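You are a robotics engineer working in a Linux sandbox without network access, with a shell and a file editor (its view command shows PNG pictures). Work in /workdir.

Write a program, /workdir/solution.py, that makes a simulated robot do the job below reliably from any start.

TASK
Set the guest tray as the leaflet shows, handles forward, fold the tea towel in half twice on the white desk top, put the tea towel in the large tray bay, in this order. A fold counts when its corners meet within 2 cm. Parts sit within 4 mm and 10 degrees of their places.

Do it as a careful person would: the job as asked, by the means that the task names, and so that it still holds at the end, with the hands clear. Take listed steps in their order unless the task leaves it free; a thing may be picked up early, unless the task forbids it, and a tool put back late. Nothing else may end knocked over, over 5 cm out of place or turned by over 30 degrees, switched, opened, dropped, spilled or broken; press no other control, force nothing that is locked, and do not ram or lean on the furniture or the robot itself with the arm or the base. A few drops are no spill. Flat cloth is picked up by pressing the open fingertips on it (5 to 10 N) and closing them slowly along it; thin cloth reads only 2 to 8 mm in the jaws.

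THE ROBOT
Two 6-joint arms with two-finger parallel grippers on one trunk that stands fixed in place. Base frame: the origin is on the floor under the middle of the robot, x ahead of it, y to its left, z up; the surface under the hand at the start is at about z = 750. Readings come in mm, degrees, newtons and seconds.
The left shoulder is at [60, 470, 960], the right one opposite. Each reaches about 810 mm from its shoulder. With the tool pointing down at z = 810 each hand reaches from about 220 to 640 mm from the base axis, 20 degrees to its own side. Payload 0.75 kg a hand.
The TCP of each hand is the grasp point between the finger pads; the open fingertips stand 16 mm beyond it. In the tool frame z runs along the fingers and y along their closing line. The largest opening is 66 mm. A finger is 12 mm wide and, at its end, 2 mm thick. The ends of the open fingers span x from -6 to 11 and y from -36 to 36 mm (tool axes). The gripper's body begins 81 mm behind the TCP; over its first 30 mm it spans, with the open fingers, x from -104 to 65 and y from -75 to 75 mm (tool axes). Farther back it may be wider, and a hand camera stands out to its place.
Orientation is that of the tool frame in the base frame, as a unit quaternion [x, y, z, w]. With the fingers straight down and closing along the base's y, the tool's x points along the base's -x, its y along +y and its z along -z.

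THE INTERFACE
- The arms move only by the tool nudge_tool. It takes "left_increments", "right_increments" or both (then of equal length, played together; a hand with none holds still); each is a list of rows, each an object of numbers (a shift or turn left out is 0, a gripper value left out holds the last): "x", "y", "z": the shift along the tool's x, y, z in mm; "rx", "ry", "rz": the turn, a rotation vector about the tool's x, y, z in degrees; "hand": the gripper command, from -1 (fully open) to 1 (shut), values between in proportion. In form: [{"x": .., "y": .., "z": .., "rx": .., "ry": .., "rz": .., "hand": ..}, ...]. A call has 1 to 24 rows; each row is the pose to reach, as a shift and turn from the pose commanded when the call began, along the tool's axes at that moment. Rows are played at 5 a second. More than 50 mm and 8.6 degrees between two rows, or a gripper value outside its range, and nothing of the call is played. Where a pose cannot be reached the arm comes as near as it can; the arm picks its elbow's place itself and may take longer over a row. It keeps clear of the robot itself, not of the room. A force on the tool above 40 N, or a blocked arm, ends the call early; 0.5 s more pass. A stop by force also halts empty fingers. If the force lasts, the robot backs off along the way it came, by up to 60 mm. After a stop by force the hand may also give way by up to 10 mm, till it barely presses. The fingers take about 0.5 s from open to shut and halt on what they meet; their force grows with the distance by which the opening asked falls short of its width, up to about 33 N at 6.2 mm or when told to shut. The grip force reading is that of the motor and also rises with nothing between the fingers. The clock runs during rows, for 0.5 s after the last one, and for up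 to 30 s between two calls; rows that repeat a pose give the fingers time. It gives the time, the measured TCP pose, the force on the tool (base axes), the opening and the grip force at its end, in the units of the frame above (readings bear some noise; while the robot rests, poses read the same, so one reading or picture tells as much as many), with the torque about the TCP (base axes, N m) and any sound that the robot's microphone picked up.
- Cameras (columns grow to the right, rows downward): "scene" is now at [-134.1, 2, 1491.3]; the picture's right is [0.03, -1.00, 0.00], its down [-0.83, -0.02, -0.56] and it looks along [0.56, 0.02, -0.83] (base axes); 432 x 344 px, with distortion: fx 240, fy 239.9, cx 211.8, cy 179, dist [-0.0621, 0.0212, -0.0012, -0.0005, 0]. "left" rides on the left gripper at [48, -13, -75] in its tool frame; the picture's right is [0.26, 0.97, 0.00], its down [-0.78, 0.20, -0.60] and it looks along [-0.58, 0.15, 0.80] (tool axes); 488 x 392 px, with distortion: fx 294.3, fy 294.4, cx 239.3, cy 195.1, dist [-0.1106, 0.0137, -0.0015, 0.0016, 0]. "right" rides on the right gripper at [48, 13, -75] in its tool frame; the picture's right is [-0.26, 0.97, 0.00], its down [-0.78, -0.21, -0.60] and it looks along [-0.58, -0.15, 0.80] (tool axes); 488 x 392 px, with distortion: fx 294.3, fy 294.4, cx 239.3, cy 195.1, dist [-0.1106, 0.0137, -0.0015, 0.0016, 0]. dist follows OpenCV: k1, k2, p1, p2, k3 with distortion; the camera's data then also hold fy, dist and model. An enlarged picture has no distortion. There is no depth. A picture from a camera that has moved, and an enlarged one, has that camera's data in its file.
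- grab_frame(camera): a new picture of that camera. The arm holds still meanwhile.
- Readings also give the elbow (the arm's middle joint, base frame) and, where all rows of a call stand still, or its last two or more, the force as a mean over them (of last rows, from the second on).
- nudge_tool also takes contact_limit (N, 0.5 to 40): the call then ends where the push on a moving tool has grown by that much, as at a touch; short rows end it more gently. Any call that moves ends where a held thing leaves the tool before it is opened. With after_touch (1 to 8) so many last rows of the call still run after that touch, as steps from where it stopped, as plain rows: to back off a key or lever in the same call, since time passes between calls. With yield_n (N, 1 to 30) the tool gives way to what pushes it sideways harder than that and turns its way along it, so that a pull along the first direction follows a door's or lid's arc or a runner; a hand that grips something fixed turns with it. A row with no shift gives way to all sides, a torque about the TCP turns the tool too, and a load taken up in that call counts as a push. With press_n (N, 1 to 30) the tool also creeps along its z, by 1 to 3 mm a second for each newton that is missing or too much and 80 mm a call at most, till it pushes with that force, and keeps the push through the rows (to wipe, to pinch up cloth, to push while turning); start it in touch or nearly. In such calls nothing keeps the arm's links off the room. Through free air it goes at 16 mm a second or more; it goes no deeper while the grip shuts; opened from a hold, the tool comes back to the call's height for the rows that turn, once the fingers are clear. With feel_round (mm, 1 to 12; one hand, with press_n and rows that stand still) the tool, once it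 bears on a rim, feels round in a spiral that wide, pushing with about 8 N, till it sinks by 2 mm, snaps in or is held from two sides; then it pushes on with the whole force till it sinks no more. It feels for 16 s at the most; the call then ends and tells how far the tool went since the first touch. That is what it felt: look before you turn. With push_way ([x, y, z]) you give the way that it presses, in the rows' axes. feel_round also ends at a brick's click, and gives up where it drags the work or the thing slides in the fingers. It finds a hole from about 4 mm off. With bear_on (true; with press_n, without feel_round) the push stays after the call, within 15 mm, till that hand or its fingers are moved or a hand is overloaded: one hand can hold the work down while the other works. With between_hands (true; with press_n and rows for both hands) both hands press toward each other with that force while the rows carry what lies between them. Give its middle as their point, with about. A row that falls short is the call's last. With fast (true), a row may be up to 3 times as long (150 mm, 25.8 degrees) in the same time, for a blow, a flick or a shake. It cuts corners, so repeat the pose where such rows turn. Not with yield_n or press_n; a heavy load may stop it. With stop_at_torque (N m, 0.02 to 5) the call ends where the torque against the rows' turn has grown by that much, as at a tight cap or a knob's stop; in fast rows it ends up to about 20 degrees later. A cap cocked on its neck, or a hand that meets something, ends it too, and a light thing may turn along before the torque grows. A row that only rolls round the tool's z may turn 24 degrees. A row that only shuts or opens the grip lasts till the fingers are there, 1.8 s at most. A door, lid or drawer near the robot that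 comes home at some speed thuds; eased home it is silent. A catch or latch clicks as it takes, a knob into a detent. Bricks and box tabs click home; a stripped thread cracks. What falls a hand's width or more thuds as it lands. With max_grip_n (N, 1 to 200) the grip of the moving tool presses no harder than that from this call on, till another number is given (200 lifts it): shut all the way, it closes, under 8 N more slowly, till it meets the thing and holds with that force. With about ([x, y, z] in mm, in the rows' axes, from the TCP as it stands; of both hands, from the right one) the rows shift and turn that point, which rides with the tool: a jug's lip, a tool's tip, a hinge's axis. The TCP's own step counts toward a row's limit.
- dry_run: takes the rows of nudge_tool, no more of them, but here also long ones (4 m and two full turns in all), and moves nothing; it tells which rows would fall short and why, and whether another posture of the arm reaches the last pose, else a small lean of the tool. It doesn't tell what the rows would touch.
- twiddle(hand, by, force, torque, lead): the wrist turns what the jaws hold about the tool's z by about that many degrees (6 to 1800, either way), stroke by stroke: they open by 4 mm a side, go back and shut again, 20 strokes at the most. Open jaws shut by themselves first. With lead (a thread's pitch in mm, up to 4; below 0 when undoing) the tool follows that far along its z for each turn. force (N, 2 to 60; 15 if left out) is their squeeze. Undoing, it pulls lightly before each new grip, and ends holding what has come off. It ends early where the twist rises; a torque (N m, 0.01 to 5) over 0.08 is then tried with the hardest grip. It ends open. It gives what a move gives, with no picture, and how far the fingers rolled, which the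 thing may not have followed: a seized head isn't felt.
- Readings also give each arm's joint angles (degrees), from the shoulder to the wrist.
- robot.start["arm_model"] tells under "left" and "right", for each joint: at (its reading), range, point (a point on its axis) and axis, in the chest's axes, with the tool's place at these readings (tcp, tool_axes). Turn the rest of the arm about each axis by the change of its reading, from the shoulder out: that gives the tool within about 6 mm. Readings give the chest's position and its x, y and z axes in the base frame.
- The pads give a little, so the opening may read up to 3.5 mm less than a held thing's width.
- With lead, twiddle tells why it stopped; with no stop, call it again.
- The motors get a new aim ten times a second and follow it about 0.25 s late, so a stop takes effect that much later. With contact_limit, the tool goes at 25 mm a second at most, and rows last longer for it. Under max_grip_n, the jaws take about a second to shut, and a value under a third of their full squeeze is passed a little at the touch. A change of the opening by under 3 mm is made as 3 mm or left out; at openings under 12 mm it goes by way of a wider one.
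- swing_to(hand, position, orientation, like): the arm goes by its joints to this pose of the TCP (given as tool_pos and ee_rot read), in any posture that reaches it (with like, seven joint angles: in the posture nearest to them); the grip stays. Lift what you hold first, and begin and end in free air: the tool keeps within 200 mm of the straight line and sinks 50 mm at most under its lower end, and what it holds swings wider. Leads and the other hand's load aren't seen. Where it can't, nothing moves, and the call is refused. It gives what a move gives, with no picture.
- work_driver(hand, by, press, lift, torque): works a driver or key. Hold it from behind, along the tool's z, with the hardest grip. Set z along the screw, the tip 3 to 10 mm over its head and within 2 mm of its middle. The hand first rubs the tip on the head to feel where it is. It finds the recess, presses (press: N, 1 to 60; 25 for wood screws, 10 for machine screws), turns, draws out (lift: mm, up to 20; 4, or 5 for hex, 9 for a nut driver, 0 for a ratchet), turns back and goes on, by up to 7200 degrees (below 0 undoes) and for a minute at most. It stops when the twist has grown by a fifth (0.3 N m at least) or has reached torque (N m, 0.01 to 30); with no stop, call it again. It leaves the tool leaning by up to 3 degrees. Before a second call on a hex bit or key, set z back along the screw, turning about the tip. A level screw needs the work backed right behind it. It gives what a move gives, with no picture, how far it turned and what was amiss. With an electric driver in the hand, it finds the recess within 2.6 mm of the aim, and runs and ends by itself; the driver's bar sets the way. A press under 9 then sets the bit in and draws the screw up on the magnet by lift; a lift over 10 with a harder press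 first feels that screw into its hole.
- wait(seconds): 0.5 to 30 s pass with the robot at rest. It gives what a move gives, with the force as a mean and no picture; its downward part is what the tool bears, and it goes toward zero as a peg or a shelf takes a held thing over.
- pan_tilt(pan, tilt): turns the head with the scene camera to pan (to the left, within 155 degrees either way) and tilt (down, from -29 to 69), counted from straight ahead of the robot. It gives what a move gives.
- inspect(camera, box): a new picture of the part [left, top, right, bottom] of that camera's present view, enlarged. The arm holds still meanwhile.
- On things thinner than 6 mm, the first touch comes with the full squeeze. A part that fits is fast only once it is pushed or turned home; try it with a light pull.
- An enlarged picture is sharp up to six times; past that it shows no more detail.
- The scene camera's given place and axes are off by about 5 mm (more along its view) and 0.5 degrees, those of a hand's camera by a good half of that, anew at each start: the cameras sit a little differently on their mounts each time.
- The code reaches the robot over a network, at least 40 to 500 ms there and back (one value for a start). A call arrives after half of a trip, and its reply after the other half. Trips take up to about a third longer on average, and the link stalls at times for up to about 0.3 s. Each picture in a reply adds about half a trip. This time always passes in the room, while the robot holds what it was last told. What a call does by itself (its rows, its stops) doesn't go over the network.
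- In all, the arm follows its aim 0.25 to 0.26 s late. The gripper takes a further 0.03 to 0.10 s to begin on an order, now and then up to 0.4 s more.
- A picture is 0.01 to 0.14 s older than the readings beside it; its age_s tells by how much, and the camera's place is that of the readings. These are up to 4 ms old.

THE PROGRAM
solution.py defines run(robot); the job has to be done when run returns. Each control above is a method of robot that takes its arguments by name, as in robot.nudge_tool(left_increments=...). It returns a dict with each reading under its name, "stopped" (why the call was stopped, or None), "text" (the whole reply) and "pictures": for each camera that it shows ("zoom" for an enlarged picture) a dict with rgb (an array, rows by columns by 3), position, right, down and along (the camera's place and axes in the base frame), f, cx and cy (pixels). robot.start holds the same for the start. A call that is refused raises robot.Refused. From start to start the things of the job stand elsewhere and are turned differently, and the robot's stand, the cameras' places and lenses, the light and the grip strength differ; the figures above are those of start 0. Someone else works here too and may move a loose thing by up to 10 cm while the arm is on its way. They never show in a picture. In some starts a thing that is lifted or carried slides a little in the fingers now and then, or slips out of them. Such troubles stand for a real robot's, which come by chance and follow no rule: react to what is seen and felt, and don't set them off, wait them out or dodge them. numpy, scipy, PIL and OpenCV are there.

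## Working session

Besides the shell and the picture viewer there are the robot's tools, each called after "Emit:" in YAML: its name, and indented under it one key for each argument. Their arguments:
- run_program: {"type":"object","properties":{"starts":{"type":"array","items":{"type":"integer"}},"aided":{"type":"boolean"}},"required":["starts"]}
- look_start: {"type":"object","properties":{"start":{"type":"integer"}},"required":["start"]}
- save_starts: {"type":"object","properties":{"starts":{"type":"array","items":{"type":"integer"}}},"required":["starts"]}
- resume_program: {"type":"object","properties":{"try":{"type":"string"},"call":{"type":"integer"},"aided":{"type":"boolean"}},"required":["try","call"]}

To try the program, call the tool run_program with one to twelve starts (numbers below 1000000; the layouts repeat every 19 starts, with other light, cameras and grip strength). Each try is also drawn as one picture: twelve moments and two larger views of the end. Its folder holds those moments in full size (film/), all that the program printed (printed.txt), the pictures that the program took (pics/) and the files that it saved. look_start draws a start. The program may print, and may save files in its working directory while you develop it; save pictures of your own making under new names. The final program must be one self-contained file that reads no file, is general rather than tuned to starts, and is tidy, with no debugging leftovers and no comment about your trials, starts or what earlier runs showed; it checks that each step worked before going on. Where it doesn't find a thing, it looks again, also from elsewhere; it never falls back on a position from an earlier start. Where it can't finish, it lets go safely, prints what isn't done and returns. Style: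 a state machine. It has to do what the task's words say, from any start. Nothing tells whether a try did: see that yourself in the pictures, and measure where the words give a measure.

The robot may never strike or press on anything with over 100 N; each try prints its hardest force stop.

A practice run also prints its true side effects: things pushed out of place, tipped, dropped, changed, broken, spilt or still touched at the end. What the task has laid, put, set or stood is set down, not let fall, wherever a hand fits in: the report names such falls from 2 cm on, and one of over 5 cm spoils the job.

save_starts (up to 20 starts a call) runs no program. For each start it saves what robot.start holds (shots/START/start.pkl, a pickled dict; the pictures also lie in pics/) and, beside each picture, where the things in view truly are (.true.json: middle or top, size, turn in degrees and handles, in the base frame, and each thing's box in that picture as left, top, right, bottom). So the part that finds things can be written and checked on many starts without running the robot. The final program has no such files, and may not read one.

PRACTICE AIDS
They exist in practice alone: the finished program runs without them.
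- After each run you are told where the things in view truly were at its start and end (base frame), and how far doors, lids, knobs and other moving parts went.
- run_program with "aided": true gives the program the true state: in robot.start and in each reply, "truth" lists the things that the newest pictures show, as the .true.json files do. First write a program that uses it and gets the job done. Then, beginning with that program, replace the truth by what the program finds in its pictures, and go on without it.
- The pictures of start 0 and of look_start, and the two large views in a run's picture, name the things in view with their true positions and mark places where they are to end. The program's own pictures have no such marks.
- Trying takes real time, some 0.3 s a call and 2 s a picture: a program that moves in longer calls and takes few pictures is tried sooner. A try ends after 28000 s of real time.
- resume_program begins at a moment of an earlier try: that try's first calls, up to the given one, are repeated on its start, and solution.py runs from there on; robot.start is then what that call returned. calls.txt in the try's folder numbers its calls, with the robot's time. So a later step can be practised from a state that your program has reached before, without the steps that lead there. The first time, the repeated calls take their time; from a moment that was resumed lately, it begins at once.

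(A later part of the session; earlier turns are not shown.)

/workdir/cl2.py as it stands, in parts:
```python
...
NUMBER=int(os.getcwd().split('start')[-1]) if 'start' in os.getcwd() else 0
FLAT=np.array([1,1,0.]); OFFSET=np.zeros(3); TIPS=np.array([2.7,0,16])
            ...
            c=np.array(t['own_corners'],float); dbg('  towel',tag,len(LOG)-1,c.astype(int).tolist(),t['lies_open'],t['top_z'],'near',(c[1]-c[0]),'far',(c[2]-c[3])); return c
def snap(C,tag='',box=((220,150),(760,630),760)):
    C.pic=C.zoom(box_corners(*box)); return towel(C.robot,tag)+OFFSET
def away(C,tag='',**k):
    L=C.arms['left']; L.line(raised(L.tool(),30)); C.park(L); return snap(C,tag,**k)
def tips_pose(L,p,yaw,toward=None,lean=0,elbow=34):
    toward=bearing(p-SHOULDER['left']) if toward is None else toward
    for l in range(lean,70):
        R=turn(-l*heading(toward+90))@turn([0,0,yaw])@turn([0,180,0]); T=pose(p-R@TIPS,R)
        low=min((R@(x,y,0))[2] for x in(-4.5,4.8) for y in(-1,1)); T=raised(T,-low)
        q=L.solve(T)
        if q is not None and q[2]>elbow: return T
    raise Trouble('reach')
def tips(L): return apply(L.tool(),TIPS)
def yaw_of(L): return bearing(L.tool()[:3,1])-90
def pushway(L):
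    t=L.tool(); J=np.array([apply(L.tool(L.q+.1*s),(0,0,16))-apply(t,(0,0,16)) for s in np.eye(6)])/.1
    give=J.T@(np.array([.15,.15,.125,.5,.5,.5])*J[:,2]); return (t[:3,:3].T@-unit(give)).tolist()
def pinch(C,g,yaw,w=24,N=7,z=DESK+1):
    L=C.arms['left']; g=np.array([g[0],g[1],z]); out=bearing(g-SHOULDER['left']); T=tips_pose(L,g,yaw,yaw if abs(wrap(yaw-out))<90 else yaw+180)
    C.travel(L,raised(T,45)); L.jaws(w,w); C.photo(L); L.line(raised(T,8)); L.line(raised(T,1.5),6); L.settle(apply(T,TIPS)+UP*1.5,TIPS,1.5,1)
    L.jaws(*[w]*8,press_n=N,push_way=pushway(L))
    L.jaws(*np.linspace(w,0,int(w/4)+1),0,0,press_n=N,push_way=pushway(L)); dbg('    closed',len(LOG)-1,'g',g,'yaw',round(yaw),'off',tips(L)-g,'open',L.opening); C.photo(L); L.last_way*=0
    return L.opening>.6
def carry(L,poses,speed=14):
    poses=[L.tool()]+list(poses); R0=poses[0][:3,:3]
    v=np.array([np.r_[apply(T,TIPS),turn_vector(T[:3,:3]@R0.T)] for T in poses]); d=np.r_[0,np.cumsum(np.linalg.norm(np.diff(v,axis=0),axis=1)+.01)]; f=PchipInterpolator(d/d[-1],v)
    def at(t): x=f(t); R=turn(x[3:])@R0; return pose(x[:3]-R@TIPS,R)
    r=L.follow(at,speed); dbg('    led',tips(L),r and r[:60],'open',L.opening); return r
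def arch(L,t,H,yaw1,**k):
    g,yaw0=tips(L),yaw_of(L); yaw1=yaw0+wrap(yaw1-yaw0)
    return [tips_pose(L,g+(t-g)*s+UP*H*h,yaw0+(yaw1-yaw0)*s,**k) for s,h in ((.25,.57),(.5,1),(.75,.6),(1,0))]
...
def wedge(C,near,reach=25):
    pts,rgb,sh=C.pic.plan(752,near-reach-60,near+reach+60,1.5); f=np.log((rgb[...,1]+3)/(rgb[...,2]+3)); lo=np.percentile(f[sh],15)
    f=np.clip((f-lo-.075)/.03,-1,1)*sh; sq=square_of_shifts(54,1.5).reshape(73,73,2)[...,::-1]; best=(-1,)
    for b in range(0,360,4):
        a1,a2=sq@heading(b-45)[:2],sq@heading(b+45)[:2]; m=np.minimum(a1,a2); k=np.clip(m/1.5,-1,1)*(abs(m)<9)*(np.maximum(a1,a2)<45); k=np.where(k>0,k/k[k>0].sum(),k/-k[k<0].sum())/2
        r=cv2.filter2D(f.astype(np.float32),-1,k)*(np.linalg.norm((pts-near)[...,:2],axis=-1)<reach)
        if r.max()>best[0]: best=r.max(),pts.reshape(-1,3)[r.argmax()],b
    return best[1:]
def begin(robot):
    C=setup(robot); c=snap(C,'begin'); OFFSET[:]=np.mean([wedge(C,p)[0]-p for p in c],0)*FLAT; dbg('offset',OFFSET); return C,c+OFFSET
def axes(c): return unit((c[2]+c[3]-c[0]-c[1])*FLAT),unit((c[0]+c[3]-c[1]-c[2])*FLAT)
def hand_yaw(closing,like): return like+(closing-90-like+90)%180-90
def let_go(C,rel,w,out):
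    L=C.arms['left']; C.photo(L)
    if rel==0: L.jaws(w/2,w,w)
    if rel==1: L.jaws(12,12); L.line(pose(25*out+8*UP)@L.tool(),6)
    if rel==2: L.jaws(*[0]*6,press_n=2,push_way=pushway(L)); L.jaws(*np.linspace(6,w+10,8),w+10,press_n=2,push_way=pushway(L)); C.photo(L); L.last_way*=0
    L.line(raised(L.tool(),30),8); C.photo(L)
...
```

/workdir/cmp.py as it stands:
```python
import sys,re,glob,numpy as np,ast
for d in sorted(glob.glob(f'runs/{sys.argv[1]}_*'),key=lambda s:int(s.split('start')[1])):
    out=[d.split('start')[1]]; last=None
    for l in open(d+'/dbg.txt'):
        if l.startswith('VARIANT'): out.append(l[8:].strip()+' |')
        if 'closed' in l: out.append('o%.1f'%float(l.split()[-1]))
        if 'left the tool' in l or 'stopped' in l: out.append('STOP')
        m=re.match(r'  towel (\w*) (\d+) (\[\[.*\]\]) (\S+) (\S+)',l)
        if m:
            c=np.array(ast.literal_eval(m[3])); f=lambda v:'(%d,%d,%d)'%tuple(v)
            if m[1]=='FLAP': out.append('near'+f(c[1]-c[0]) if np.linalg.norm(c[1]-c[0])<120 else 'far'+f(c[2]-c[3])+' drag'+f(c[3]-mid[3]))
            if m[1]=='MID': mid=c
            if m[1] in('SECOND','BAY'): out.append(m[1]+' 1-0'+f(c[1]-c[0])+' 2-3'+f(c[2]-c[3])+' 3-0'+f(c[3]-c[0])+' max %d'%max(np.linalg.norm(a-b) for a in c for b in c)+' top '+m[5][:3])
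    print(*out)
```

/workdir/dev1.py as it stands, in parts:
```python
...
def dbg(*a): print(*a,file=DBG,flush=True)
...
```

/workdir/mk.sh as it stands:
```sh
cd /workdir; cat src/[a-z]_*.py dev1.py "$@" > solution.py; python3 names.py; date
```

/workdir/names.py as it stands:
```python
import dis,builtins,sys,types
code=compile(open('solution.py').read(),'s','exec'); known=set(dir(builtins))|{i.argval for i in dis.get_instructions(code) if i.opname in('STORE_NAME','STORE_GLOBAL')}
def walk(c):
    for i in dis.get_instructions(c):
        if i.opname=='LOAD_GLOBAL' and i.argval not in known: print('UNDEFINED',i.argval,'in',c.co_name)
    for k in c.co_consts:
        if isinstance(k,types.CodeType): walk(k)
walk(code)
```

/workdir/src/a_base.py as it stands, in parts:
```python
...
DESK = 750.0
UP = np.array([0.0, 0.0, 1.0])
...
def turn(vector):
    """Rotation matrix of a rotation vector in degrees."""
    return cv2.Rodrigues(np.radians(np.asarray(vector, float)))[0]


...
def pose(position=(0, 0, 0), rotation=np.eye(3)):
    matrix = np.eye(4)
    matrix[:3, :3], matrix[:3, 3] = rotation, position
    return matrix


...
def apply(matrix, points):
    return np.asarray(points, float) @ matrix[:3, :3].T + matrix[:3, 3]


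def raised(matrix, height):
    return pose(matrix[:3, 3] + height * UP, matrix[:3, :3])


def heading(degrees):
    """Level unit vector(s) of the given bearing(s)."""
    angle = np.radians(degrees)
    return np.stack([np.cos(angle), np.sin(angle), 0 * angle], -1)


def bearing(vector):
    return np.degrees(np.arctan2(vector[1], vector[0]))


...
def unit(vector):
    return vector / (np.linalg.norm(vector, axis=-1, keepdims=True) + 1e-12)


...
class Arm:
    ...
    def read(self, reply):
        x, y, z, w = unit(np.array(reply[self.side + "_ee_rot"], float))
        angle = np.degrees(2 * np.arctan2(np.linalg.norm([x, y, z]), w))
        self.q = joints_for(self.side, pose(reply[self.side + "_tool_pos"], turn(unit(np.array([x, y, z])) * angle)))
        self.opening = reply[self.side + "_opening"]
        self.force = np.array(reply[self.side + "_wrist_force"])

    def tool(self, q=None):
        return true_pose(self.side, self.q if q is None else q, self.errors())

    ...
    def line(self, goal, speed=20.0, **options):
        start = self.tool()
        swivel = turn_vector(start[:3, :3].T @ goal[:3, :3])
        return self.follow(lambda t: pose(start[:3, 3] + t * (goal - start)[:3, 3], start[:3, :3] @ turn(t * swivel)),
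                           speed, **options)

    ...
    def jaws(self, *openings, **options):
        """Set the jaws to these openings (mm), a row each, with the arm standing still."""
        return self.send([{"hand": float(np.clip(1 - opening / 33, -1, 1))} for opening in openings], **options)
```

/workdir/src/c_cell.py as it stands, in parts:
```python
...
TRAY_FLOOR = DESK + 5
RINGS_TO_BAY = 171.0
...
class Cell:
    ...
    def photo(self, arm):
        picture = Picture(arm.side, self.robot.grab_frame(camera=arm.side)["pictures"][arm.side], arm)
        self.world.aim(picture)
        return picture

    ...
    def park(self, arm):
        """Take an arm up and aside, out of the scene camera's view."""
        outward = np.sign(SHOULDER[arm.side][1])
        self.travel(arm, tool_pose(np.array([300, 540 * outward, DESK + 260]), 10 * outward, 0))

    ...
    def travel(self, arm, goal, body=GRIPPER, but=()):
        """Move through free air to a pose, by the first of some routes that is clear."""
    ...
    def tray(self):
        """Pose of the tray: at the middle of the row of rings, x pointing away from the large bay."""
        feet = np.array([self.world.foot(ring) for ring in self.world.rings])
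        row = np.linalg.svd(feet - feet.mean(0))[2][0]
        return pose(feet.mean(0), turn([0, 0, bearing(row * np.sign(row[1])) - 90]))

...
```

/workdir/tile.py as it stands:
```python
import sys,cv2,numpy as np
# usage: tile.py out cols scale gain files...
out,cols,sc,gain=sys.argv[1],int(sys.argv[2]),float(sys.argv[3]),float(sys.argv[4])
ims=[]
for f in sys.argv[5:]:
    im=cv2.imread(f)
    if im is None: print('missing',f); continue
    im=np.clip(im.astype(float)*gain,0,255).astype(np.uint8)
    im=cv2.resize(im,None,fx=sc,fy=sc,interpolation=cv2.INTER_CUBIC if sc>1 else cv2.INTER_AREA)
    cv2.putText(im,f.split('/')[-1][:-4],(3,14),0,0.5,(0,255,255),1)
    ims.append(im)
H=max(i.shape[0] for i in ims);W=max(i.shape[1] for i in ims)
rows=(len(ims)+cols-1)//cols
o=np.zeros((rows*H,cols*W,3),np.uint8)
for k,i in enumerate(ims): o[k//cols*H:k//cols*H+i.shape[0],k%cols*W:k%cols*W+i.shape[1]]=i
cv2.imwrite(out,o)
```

View /workdir/v/a.png

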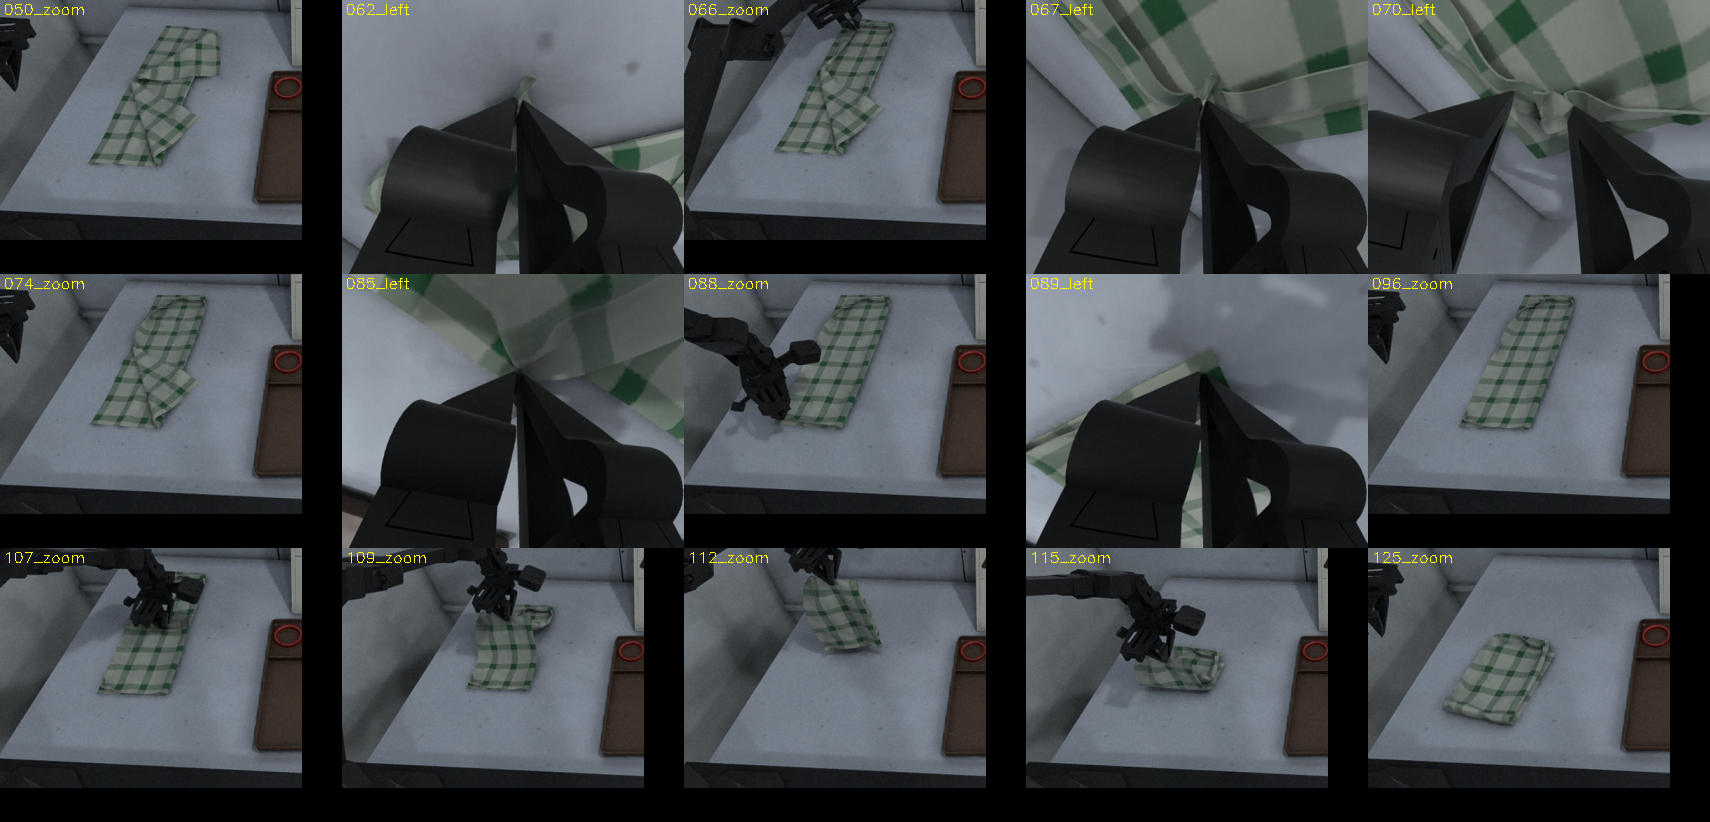

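```bash
cd /workdir && python3 cmp.py 013 | cut -c1-110; for n in 39 115; do grep -v -e learn -e over -e pressed runs/013_start$n/dbg.txt | sed -n '7,25p' | grep towel | sed 's/\]\] .*near/ near/' | cut -c1-130; done; p=runs/013_start39/pics; ls $p/*left.png | xargs -n1 basename | sed -n '9,30p' | tr '\n' ' ';  ls runs/013_start115/pics/*left.png | xargs -n1 basename | sed -n '9,30p' | tr '\n' ' '
```

```text
20 100 80 0 30 150 72 | o57.1 o92.7 far(-4,-18,14) drag(13,9,0) o128.4 near(13,-12,7) o157.8 SECOND 1-0(17,-3,
39 100 100 1 44 150 72 | o64.1 o99.6 far(1,-15,12) drag(9,10,0) o137.5 near(10,-9,12) o175.9 SECOND 1-0(34,3,-
58 100 120 0 60 150 72 | o54.7 o84.5 far(-13,-20,20) drag(11,5,0) o119.3 near(10,-19,7) o150.7 SECOND 1-0(12,-
77 120 80 1 30 200 72 | o56.3 o94.3 far(4,-11,7) drag(10,12,0) o132.4 near(9,-9,11) o166.9 SECOND 1-0(54,9,10)
96 120 100 0 44 200 72 | o51.0 o81.2 far(-169,-186,2) drag(0,-2,0) o110.4 near(7,-19,8) o139.8 SECOND 1-0(16,-
115 120 120 1 60 200 72 | o58.1 o88.4 far(4,-6,5) drag(13,3,0) o121.8 near(8,-13,11) o155.6 SECOND 1-0(0,-3,9)
134 140 100 0 44 180 30 | o56.7 o90.3 far(7,-3,10) drag(4,-2,-1) o125.2 near(18,-5,13) o157.8 SECOND 1-0(17,-2
153 140 100 1 44 110 72 | o54.5 o88.6 STOP
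  towel MID 37 [[314, 509, 752], [413, 323, 751], [562, 299, 754], [730, 490, 752 near [  99. -186.] far [-168. -191.]
  towel  46 [[314, 509, 752], [413, 323, 751], [567, 308, 751], [730, 488, 752 near [  99. -186.] far [-163. -180.]
  towel  48 [[314, 509, 752], [413, 323, 751], [640, 391, 832], [729, 491, 752 near [  99. -186.] far [ -89. -100.]
  towel  50 [[327, 514, 752], [420, 325, 751], [731, 474, 755], [738, 498, 752 near [  93. -189.] far [ -7. -24.]
  towel FLAP 58 [[327, 514, 752], [421, 325, 751], [740, 485, 764], [739, 500, 752 near [  94. -189.] far [  1. -15.]
  towel  66 [[328, 513, 752], [422, 334, 751], [740, 485, 764], [739, 500, 752 near [  94. -179.] far [  1. -15.]
  towel  68 [[328, 513, 752], [376, 419, 846], [738, 487, 764], [739, 500, 752 near [ 48. -94.] far [ -1. -13.]
  towel  70 [[327, 520, 752], [341, 505, 754], [737, 486, 764], [739, 499, 752 near [ 14. -15.] far [ -2. -13.]
  towel FLAP 78 [[327, 520, 752], [337, 511, 764], [737, 486, 764], [739, 499, 752 near [10. -9.] far [ -2. -13.]
  towel MID 37 [[315, 505, 752], [432, 306, 751], [558, 298, 754], [731, 486, 752 near [ 117. -199.] far [-173. -188.]
  towel  46 [[315, 505, 752], [432, 306, 751], [574, 300, 763], [731, 486, 752 near [ 117. -199.] far [-157. -186.]
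  towel  48 [[315, 505, 752], [432, 306, 751], [648, 387, 866], [731, 487, 752 near [ 117. -199.] far [ -83. -100.]
  towel  50 [[329, 511, 752], [438, 309, 751], [728, 469, 768], [743, 490, 752 near [ 109. -202.] far [-15. -21.]
  towel FLAP 58 [[329, 512, 752], [438, 308, 751], [748, 483, 757], [744, 489, 752 near [ 109. -204.] far [ 4. -6.]
  towel  66 [[329, 511, 752], [437, 314, 751], [748, 484, 757], [743, 489, 752 near [ 108. -197.] far [ 5. -5.]
  towel  68 [[329, 512, 752], [383, 411, 863], [746, 484, 757], [743, 489, 752 near [  54. -101.] far [ 3. -5.]
  towel  70 [[329, 518, 752], [340, 501, 755], [744, 484, 757], [741, 489, 752 near [ 11. -17.] far [ 3. -5.]
  towel FLAP 78 [[329, 519, 752], [337, 506, 763], [744, 484, 757], [741, 489, 752 near [  8. -13.] far [ 3. -5.]
036_left.png 041_left.png 045_left.png 060_left.png 067_left.png 072_left.png 085_left.png 092_left.png 097_left.png 109_left.png 124_left.png 127_left.png 034_left.png 039_left.png 042_left.png 056_left.png 063_left.png 068_left.png 081_left.png 088_left.png 092_left.png 106_left.png 120_left.png 124_left.png 
```

```bash
cd /workdir && p=runs/013_start39/pics; q=runs/013_start115/pics; python3 tile.py v/a.png 4 0.8 1.3 $p/{067,072,092,097}_left.png $q/{063,068,088,092}_left.png
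```

```text
(no output)
```

View /workdir/v/a.png

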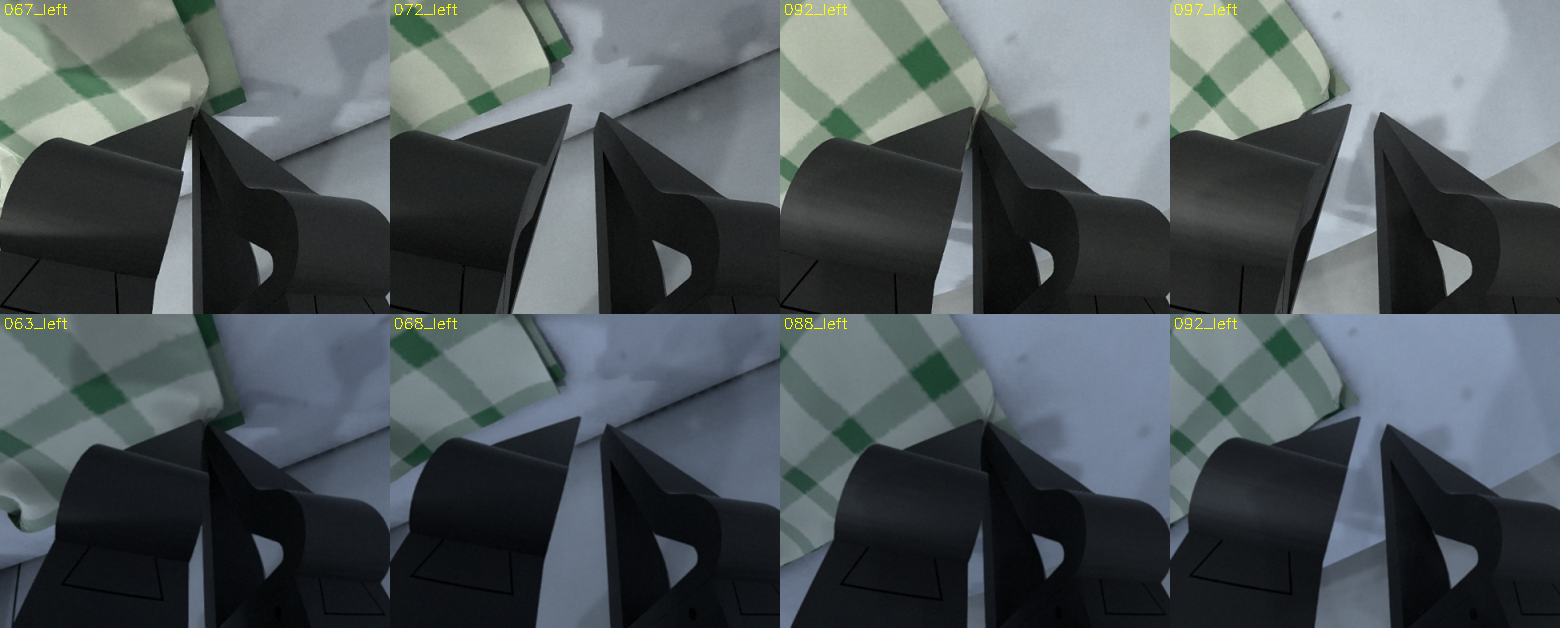

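```bash
cd /workdir && python3 - <<'E'
import json,glob,numpy as np
for n in range(19):
    f=glob.glob(f'shots/{n}/pics/*scene.true.json') or glob.glob(f'shots/{n}/**/*scene*.true.json',recursive=True)
    T=json.load(open(f[0])); T=T if isinstance(T,list) else T.get('things',T)
    t=[t for t in T if t['name']=='tea towel'][0]; tr=[t for t in T if t['name']=='guest tray'][0]
    c=np.array(t['own_corners'])[:,:2].astype(int); u=c[2]+c[3]-c[0]-c[1]
    print(n,c.tolist(),round(np.degrees(np.arctan2(u[1],u[0]))),t['top_z'],tr.get('centre',tr.get('middle'))[:2])
E
python3 tile.py v/a.png 2 1.9 1.5 shots/6/pics/000_scene.png shots/13/pics/000_scene.png
```

```text
0 [[232, 465], [337, 190], [725, 341], [615, 617]] 21 762.0 [401.0, 32.0]
1 [[315, 513], [301, 219], [718, 202], [727, 500]] -2 762.0 [415.0, 36.0]
2 [[313, 558], [311, 263], [728, 264], [725, 561]] 0 762.0 [408.0, 26.0]
3 [[327, 587], [270, 297], [680, 222], [732, 515]] -10 762.0 [401.0, 16.0]
4 [[328, 583], [271, 293], [681, 217], [733, 509]] -10 762.0 [408.0, 18.0]
5 [[265, 469], [300, 178], [714, 232], [672, 526]] 8 763.0 [409.0, 30.0]
6 [[303, 545], [260, 253], [673, 196], [712, 491]] -8 762.0 [364.0, -30.0]
7 [[340, 605], [253, 323], [653, 204], [735, 490]] -16 762.0 [400.0, 49.0]
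8 [[247, 527], [268, 233], [684, 267], [657, 563]] 5 762.0 [368.0, -18.0]
9 [[221, 493], [256, 200], [670, 253], [629, 548]] 7 762.0 [370.0, -31.0]
10 [[303, 492], [320, 198], [736, 225], [714, 522]] 4 762.0 [395.0, 26.0]
11 [[300, 528], [340, 236], [753, 298], [706, 591]] 9 762.0 [399.0, 32.0]
12 [[290, 517], [364, 232], [767, 341], [686, 628]] 15 762.0 [403.0, 24.0]
13 [[302, 592], [281, 298], [697, 271], [713, 568]] -4 762.0 [413.0, 27.0]
14 [[312, 589], [250, 301], [659, 218], [716, 510]] -11 762.0 [405.0, 44.0]
15 [[322, 473], [360, 180], [773, 237], [729, 531]] 8 762.0 [403.0, 18.0]
16 [[224, 506], [286, 218], [692, 310], [625, 599]] 13 762.0 [394.0, 38.0]
17 [[296, 602], [284, 307], [701, 294], [708, 591]] -2 762.0 [405.0, 37.0]
18 [[294, 572], [245, 281], [657, 217], [701, 511]] -9 762.0 [406.0, 33.0]
```

View /workdir/v/a.png

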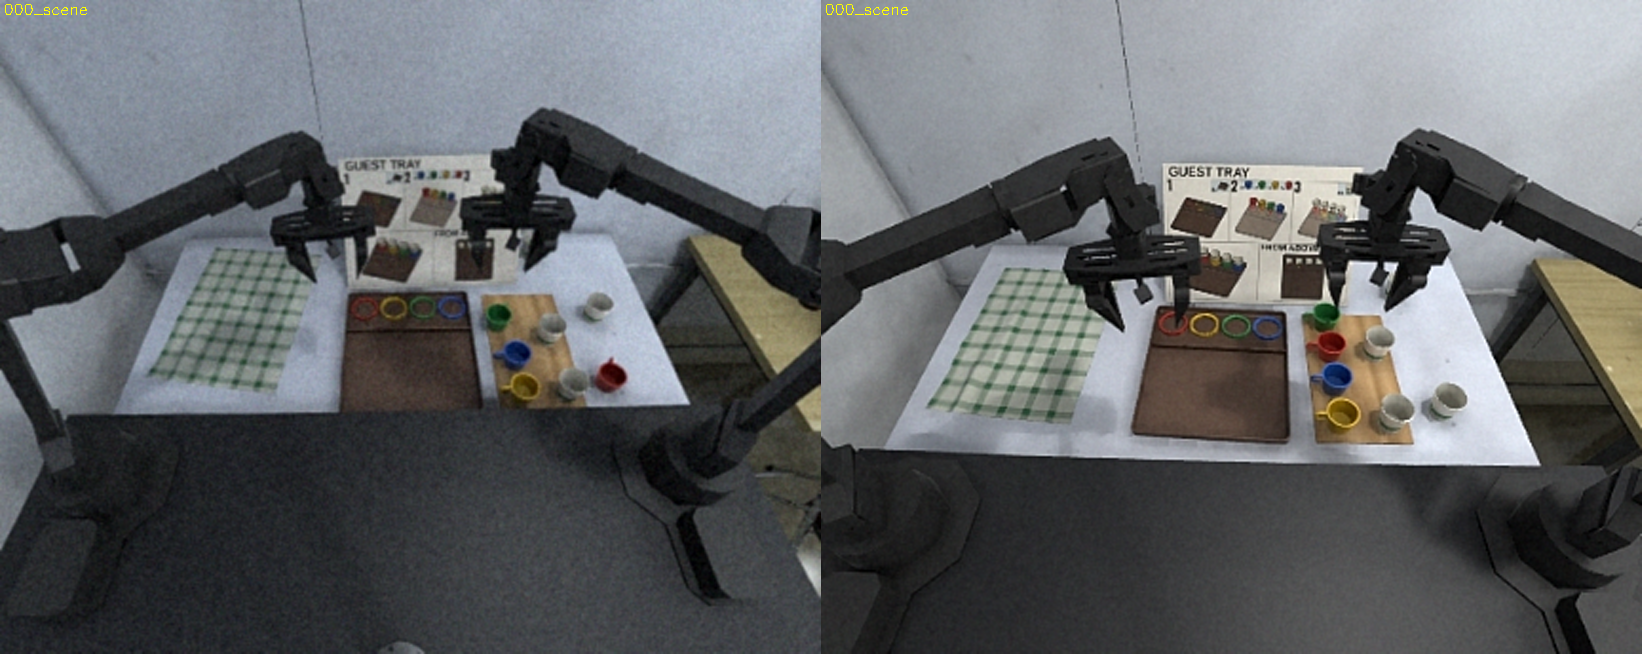

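```bash
cd /workdir && python3 - <<'E'
s=open('cl2.py').read()
s=s[:s.index('def let_go')]
s=s.replace("L=C.arms['left']; L.line(raised(L.tool(),30)); C.park(L)","L=C.arms['left']; C.park(L)")
s=s.replace("OFFSET[:]=np.mean([wedge(C,p)[0]-p for p in c],0)*FLAT","OFFSET[:]=np.median([wedge(C,p)[0]-p for p in c if p[0]>270],0)*FLAT")
s=s.replace("box=((220,150),(760,630),760)","box=((220,100),(780,630),760)")
s+='''
BOX=((220,100),(780,630),850)
def lean_of(L): return int(np.degrees(np.arccos(-L.tool()[2,2])))
def lift(L,h): carry(L,[tips_pose(L,tips(L)+UP*h,yaw_of(L),bearing(L.tool()[:3,2]) if lean_of(L)>3 else None,lean_of(L))],10)
def slide(C,c,goal,lead,N):
    L=C.arms['left']; u,v=axes(c); m=c.mean(0)*FLAT; a=bearing(u); d=goal-m; g=m+lead*unit(d); g1=goal+turn([0,0,-a])@(g-m)
    T=tips_pose(L,g+UP*(DESK+1),a); C.travel(L,raised(T,40)); L.jaws(66,66); L.line(raised(T,8)); L.line(raised(T,1.5),6); L.jaws(*[66]*8,press_n=N,push_way=pushway(L)); L.last_way*=0
    T=L.tool(); L.line(pose(g1*FLAT)@pose(rotation=turn([0,0,-a]))@pose(-g*FLAT)@T,5,press_n=N); dbg('    slid',tips(L)-g1,L.force); L.last_way*=0; lift(L,30); c=away(C,'SLID'); dbg('   left',c.mean(0)-goal,bearing(axes(c)[0])); return c
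def comb(C,out,rise,far=30,w=12):
    L=C.arms['left']; C.photo(L); L.jaws(w,w); carry(L,[tips_pose(L,tips(L)*FLAT+far*out+UP*(DESK+6+rise),yaw_of(L),lean=lean_of(L))],6); lift(L,30); C.photo(L)
def mid_fold(C,c,H,beyond,shift,combed):
    L=C.arms['left']; u,v=axes(c); pinch(C,(c[1]+c[2])/2+8*v,bearing(u),24); c=snap(C); along=(tips(L)-(c[1]+c[2])/2)@u
    carry(L,arch(L,(c[0]+c[3])/2*FLAT+beyond*v+(shift+along)*u+UP*(DESK+6),H,bearing(u)))
    if combed: comb(C,v,4)
    else: L.jaws(12,24,24); lift(L,30)
    return away(C,'MID')
def flap(C,c,far,hl,w,rise,FH=110,short=12):
    L=C.arms['left']; i,j=(2,3) if far>0 else (1,0)
    for attempt in range(3):
        p,b=wedge(C,c[i]); dbg('   wedge',p-c[i],b); u=unit((c[3]-c[0])*FLAT); out=heading(bearing(u)+90-40*far); yaw0=hand_yaw(b,-30*far)
        if pinch(C,p+(hl-w/2)*heading(b),yaw0,w): break
        L.jaws(w,w); lift(L,30); c=away(C,'MISS'); hl+=3; w+=3
    c=snap(C); t=c[j]*FLAT-short*out+UP*(DESK+6)
    carry(L,arch(L,t,FH,hand_yaw(bearing(out),yaw0))); snap(C); comb(C,out,rise); return away(C,'FLAP')
def lay(C,end,way,yaw,lean,length,z,box=BOX):
    L=C.arms['left']; P=lambda s,h,l:tips_pose(L,end*FLAT-s*way+UP*(z+h),yaw,bearing(-way),int(l*lean))
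    carry(L,[P(length+20,length+25,.5)]); snap(C,'hang',box)
    carry(L,[P(length-45,length-45,.6),P(length/2,length/2-10,.8),P(35,22,1),P(0,0,1)]); snap(C,'',box); C.photo(L)
def back_off(C,w,way):
    L=C.arms['left']; L.jaws(w/2,w,w); L.line(pose(20*way+15*UP)@L.tool(),6); lift(L,30); C.photo(L)
'''
open('cl2.py','w').write(s)
E
cat > e10.py <<'E'
STARTS=[437,444,449,453,452,446,440,439,448,454,442,451]
def main(robot):
    k=STARTS.index(NUMBER); C,c=begin(robot); L=C.arms['left']
    lead,N,H,beyond,combed,hl,rise,w2,lean2=[(0,3,140,-12,0,24,4,24,45),(0,3,140,-18,1,24,4,32,45),(60,3,130,-12,0,24,0,44,45),(60,3,130,-18,1,24,0,24,20),(0,5,150,-12,0,22,4,32,20),(0,5,150,-18,1,22,0,44,20),
        (100,3,140,-12,1,26,4,24,45),(100,3,140,-22,0,26,0,32,45),(0,2,130,-12,1,24,8,44,45),(60,2,140,-18,0,24,2,32,45),(0,3,150,-22,1,24,2,24,45),(60,5,140,-15,1,24,2,32,45)][k]
    dbg('VARIANT',lead,N,H,beyond,combed,hl,rise,w2,lean2); tray=C.tray() if C.leaflet is not None else pose((530,30,755))
    c=slide(C,c,np.array([495,tray[1,3]+345,0]),lead,N)
    c=mid_fold(C,c,H,beyond,-6,combed)
    for far in (1,-1): c=flap(C,c,far,hl,hl+2,rise)
    u=unit((c[3]-c[0])*FLAT); v=np.cross(UP,u); yaw=bearing(u)-90; g=(c[0]+c[3])/2*FLAT-74*v
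    pinch(C,g,yaw,w2,z=DESK+3); snap(C); carry(L,[tips_pose(L,g+UP*(DESK+110),yaw),tips_pose(L,g+50*u+UP*(DESK+235),yaw)])
    end=g-150*u; lay(C,end,-u,yaw,lean2,210-w2/2,DESK+10); back_off(C,20,-u); c=away(C,'SECOND')
    pinch(C,end+(8-w2/2)*u,yaw,36,z=DESK+6); g=tips(L); carry(L,[tips_pose(L,g+UP*110+60*u,yaw),tips_pose(L,g+120*u+UP*235,yaw)]); snap(C,'lifted',BOX)
    bay=apply(tray,(-RINGS_TO_BAY,0,0)); way=tray[:3,1]; yaw=bearing(way)-90
    carry(L,[tips_pose(L,np.array([400,200,1000]),yaw-30)]); box=((220,-150),(620,260),850)
    lay(C,bay+90*way,way,yaw,45,195,TRAY_FLOOR+12,box); back_off(C,20,way); c=away(C,'BAY',box=box)
E
sh mk.sh cl2.py e10.py; python3 mock.py 437 453 452; python3 -c "print([n%19 for n in [437,444,449,453,452,446,440,439,448,454,442,451]])"
```

```text
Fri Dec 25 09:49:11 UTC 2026
real 1 cpu 2
437 Traceback (most recent call last):
  File "/workdir/solution.py", line 915, in flap
    if pinch(C,p+(hl-w/2)*heading(b),yaw0,w): break
       ~~~~~^^^^^^^^^^^^^^^^^^^^^^^^^^^^^^^^
  File "/workdir/solution.py", line 865, in pinch
    L=C.arms['left']; g=np.array([g[0],g[1],z]); out=bearing(g-SHOULDER['left']); T=tips_pose(L,g,yaw,yaw if abs(wrap(yaw-out))<90 else yaw+180)
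                                                                                    ~~~~~~~~~^^^^^^^^^^^^^^^^^^^^^^^^^^^^^^^^^^^^^^^^^^^^^^^^^^^
  File "/workdir/solution.py", line 858, in tips_pose
    raise Trouble('reach')
<run_path>.Trouble: reach

real 1 cpu 3
453 Traceback (most recent call last):
  File "/workdir/solution.py", line 915, in flap
    if pinch(C,p+(hl-w/2)*heading(b),yaw0,w): break
       ~~~~~^^^^^^^^^^^^^^^^^^^^^^^^^^^^^^^^
  File "/workdir/solution.py", line 865, in pinch
    L=C.arms['left']; g=np.array([g[0],g[1],z]); out=bearing(g-SHOULDER['left']); T=tips_pose(L,g,yaw,yaw if abs(wrap(yaw-out))<90 else yaw+180)
                                                                                    ~~~~~~~~~^^^^^^^^^^^^^^^^^^^^^^^^^^^^^^^^^^^^^^^^^^^^^^^^^^^
  File "/workdir/solution.py", line 858, in tips_pose
    raise Trouble('reach')
<run_path>.Trouble: reach

real 1 cpu 4
452 Traceback (most recent call last):
  File "/workdir/solution.py", line 915, in flap
    if pinch(C,p+(hl-w/2)*heading(b),yaw0,w): break
       ~~~~~^^^^^^^^^^^^^^^^^^^^^^^^^^^^^^^^
  File "/workdir/solution.py", line 865, in pinch
    L=C.arms['left']; g=np.array([g[0],g[1],z]); out=bearing(g-SHOULDER['left']); T=tips_pose(L,g,yaw,yaw if abs(wrap(yaw-out))<90 else yaw+180)
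                                                                                    ~~~~~~~~~^^^^^^^^^^^^^^^^^^^^^^^^^^^^^^^^^^^^^^^^^^^^^^^^^^^
  File "/workdir/solution.py", line 858, in tips_pose
    raise Trouble('reach')
<run_path>.Trouble: reach

[0, 7, 12, 16, 15, 9, 3, 2, 11, 17, 5, 14]
```

```bash
cd /workdir && cat >> cl2.py <<'E'
if os.environ.get('MOCK'):
    STATE=[np.array([[285,523,752],[285,226,751],[705,226,754],[705,523,752.]])]
    def towel(robot,tag=''):
        c=STATE[0]
        if tag=='MID': c[1],c[2]=(400,330,751),(540,320,751)
        if tag=='FLAP': i=2 if c[2,1]<400 else 1; c[i]=c[3 if i==2 else 0]
        return c.copy()
    def wedge(C,p): return p,56 if p[0]>480 else 100
E
sh mk.sh cl2.py e10.py; python3 mock.py 437 453 452
```

```text
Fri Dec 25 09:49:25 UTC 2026
real 1 cpu 2
437 ok 77 184
real 1 cpu 3
453 ok 76 182
real 1 cpu 4
452 ok 75 181
```

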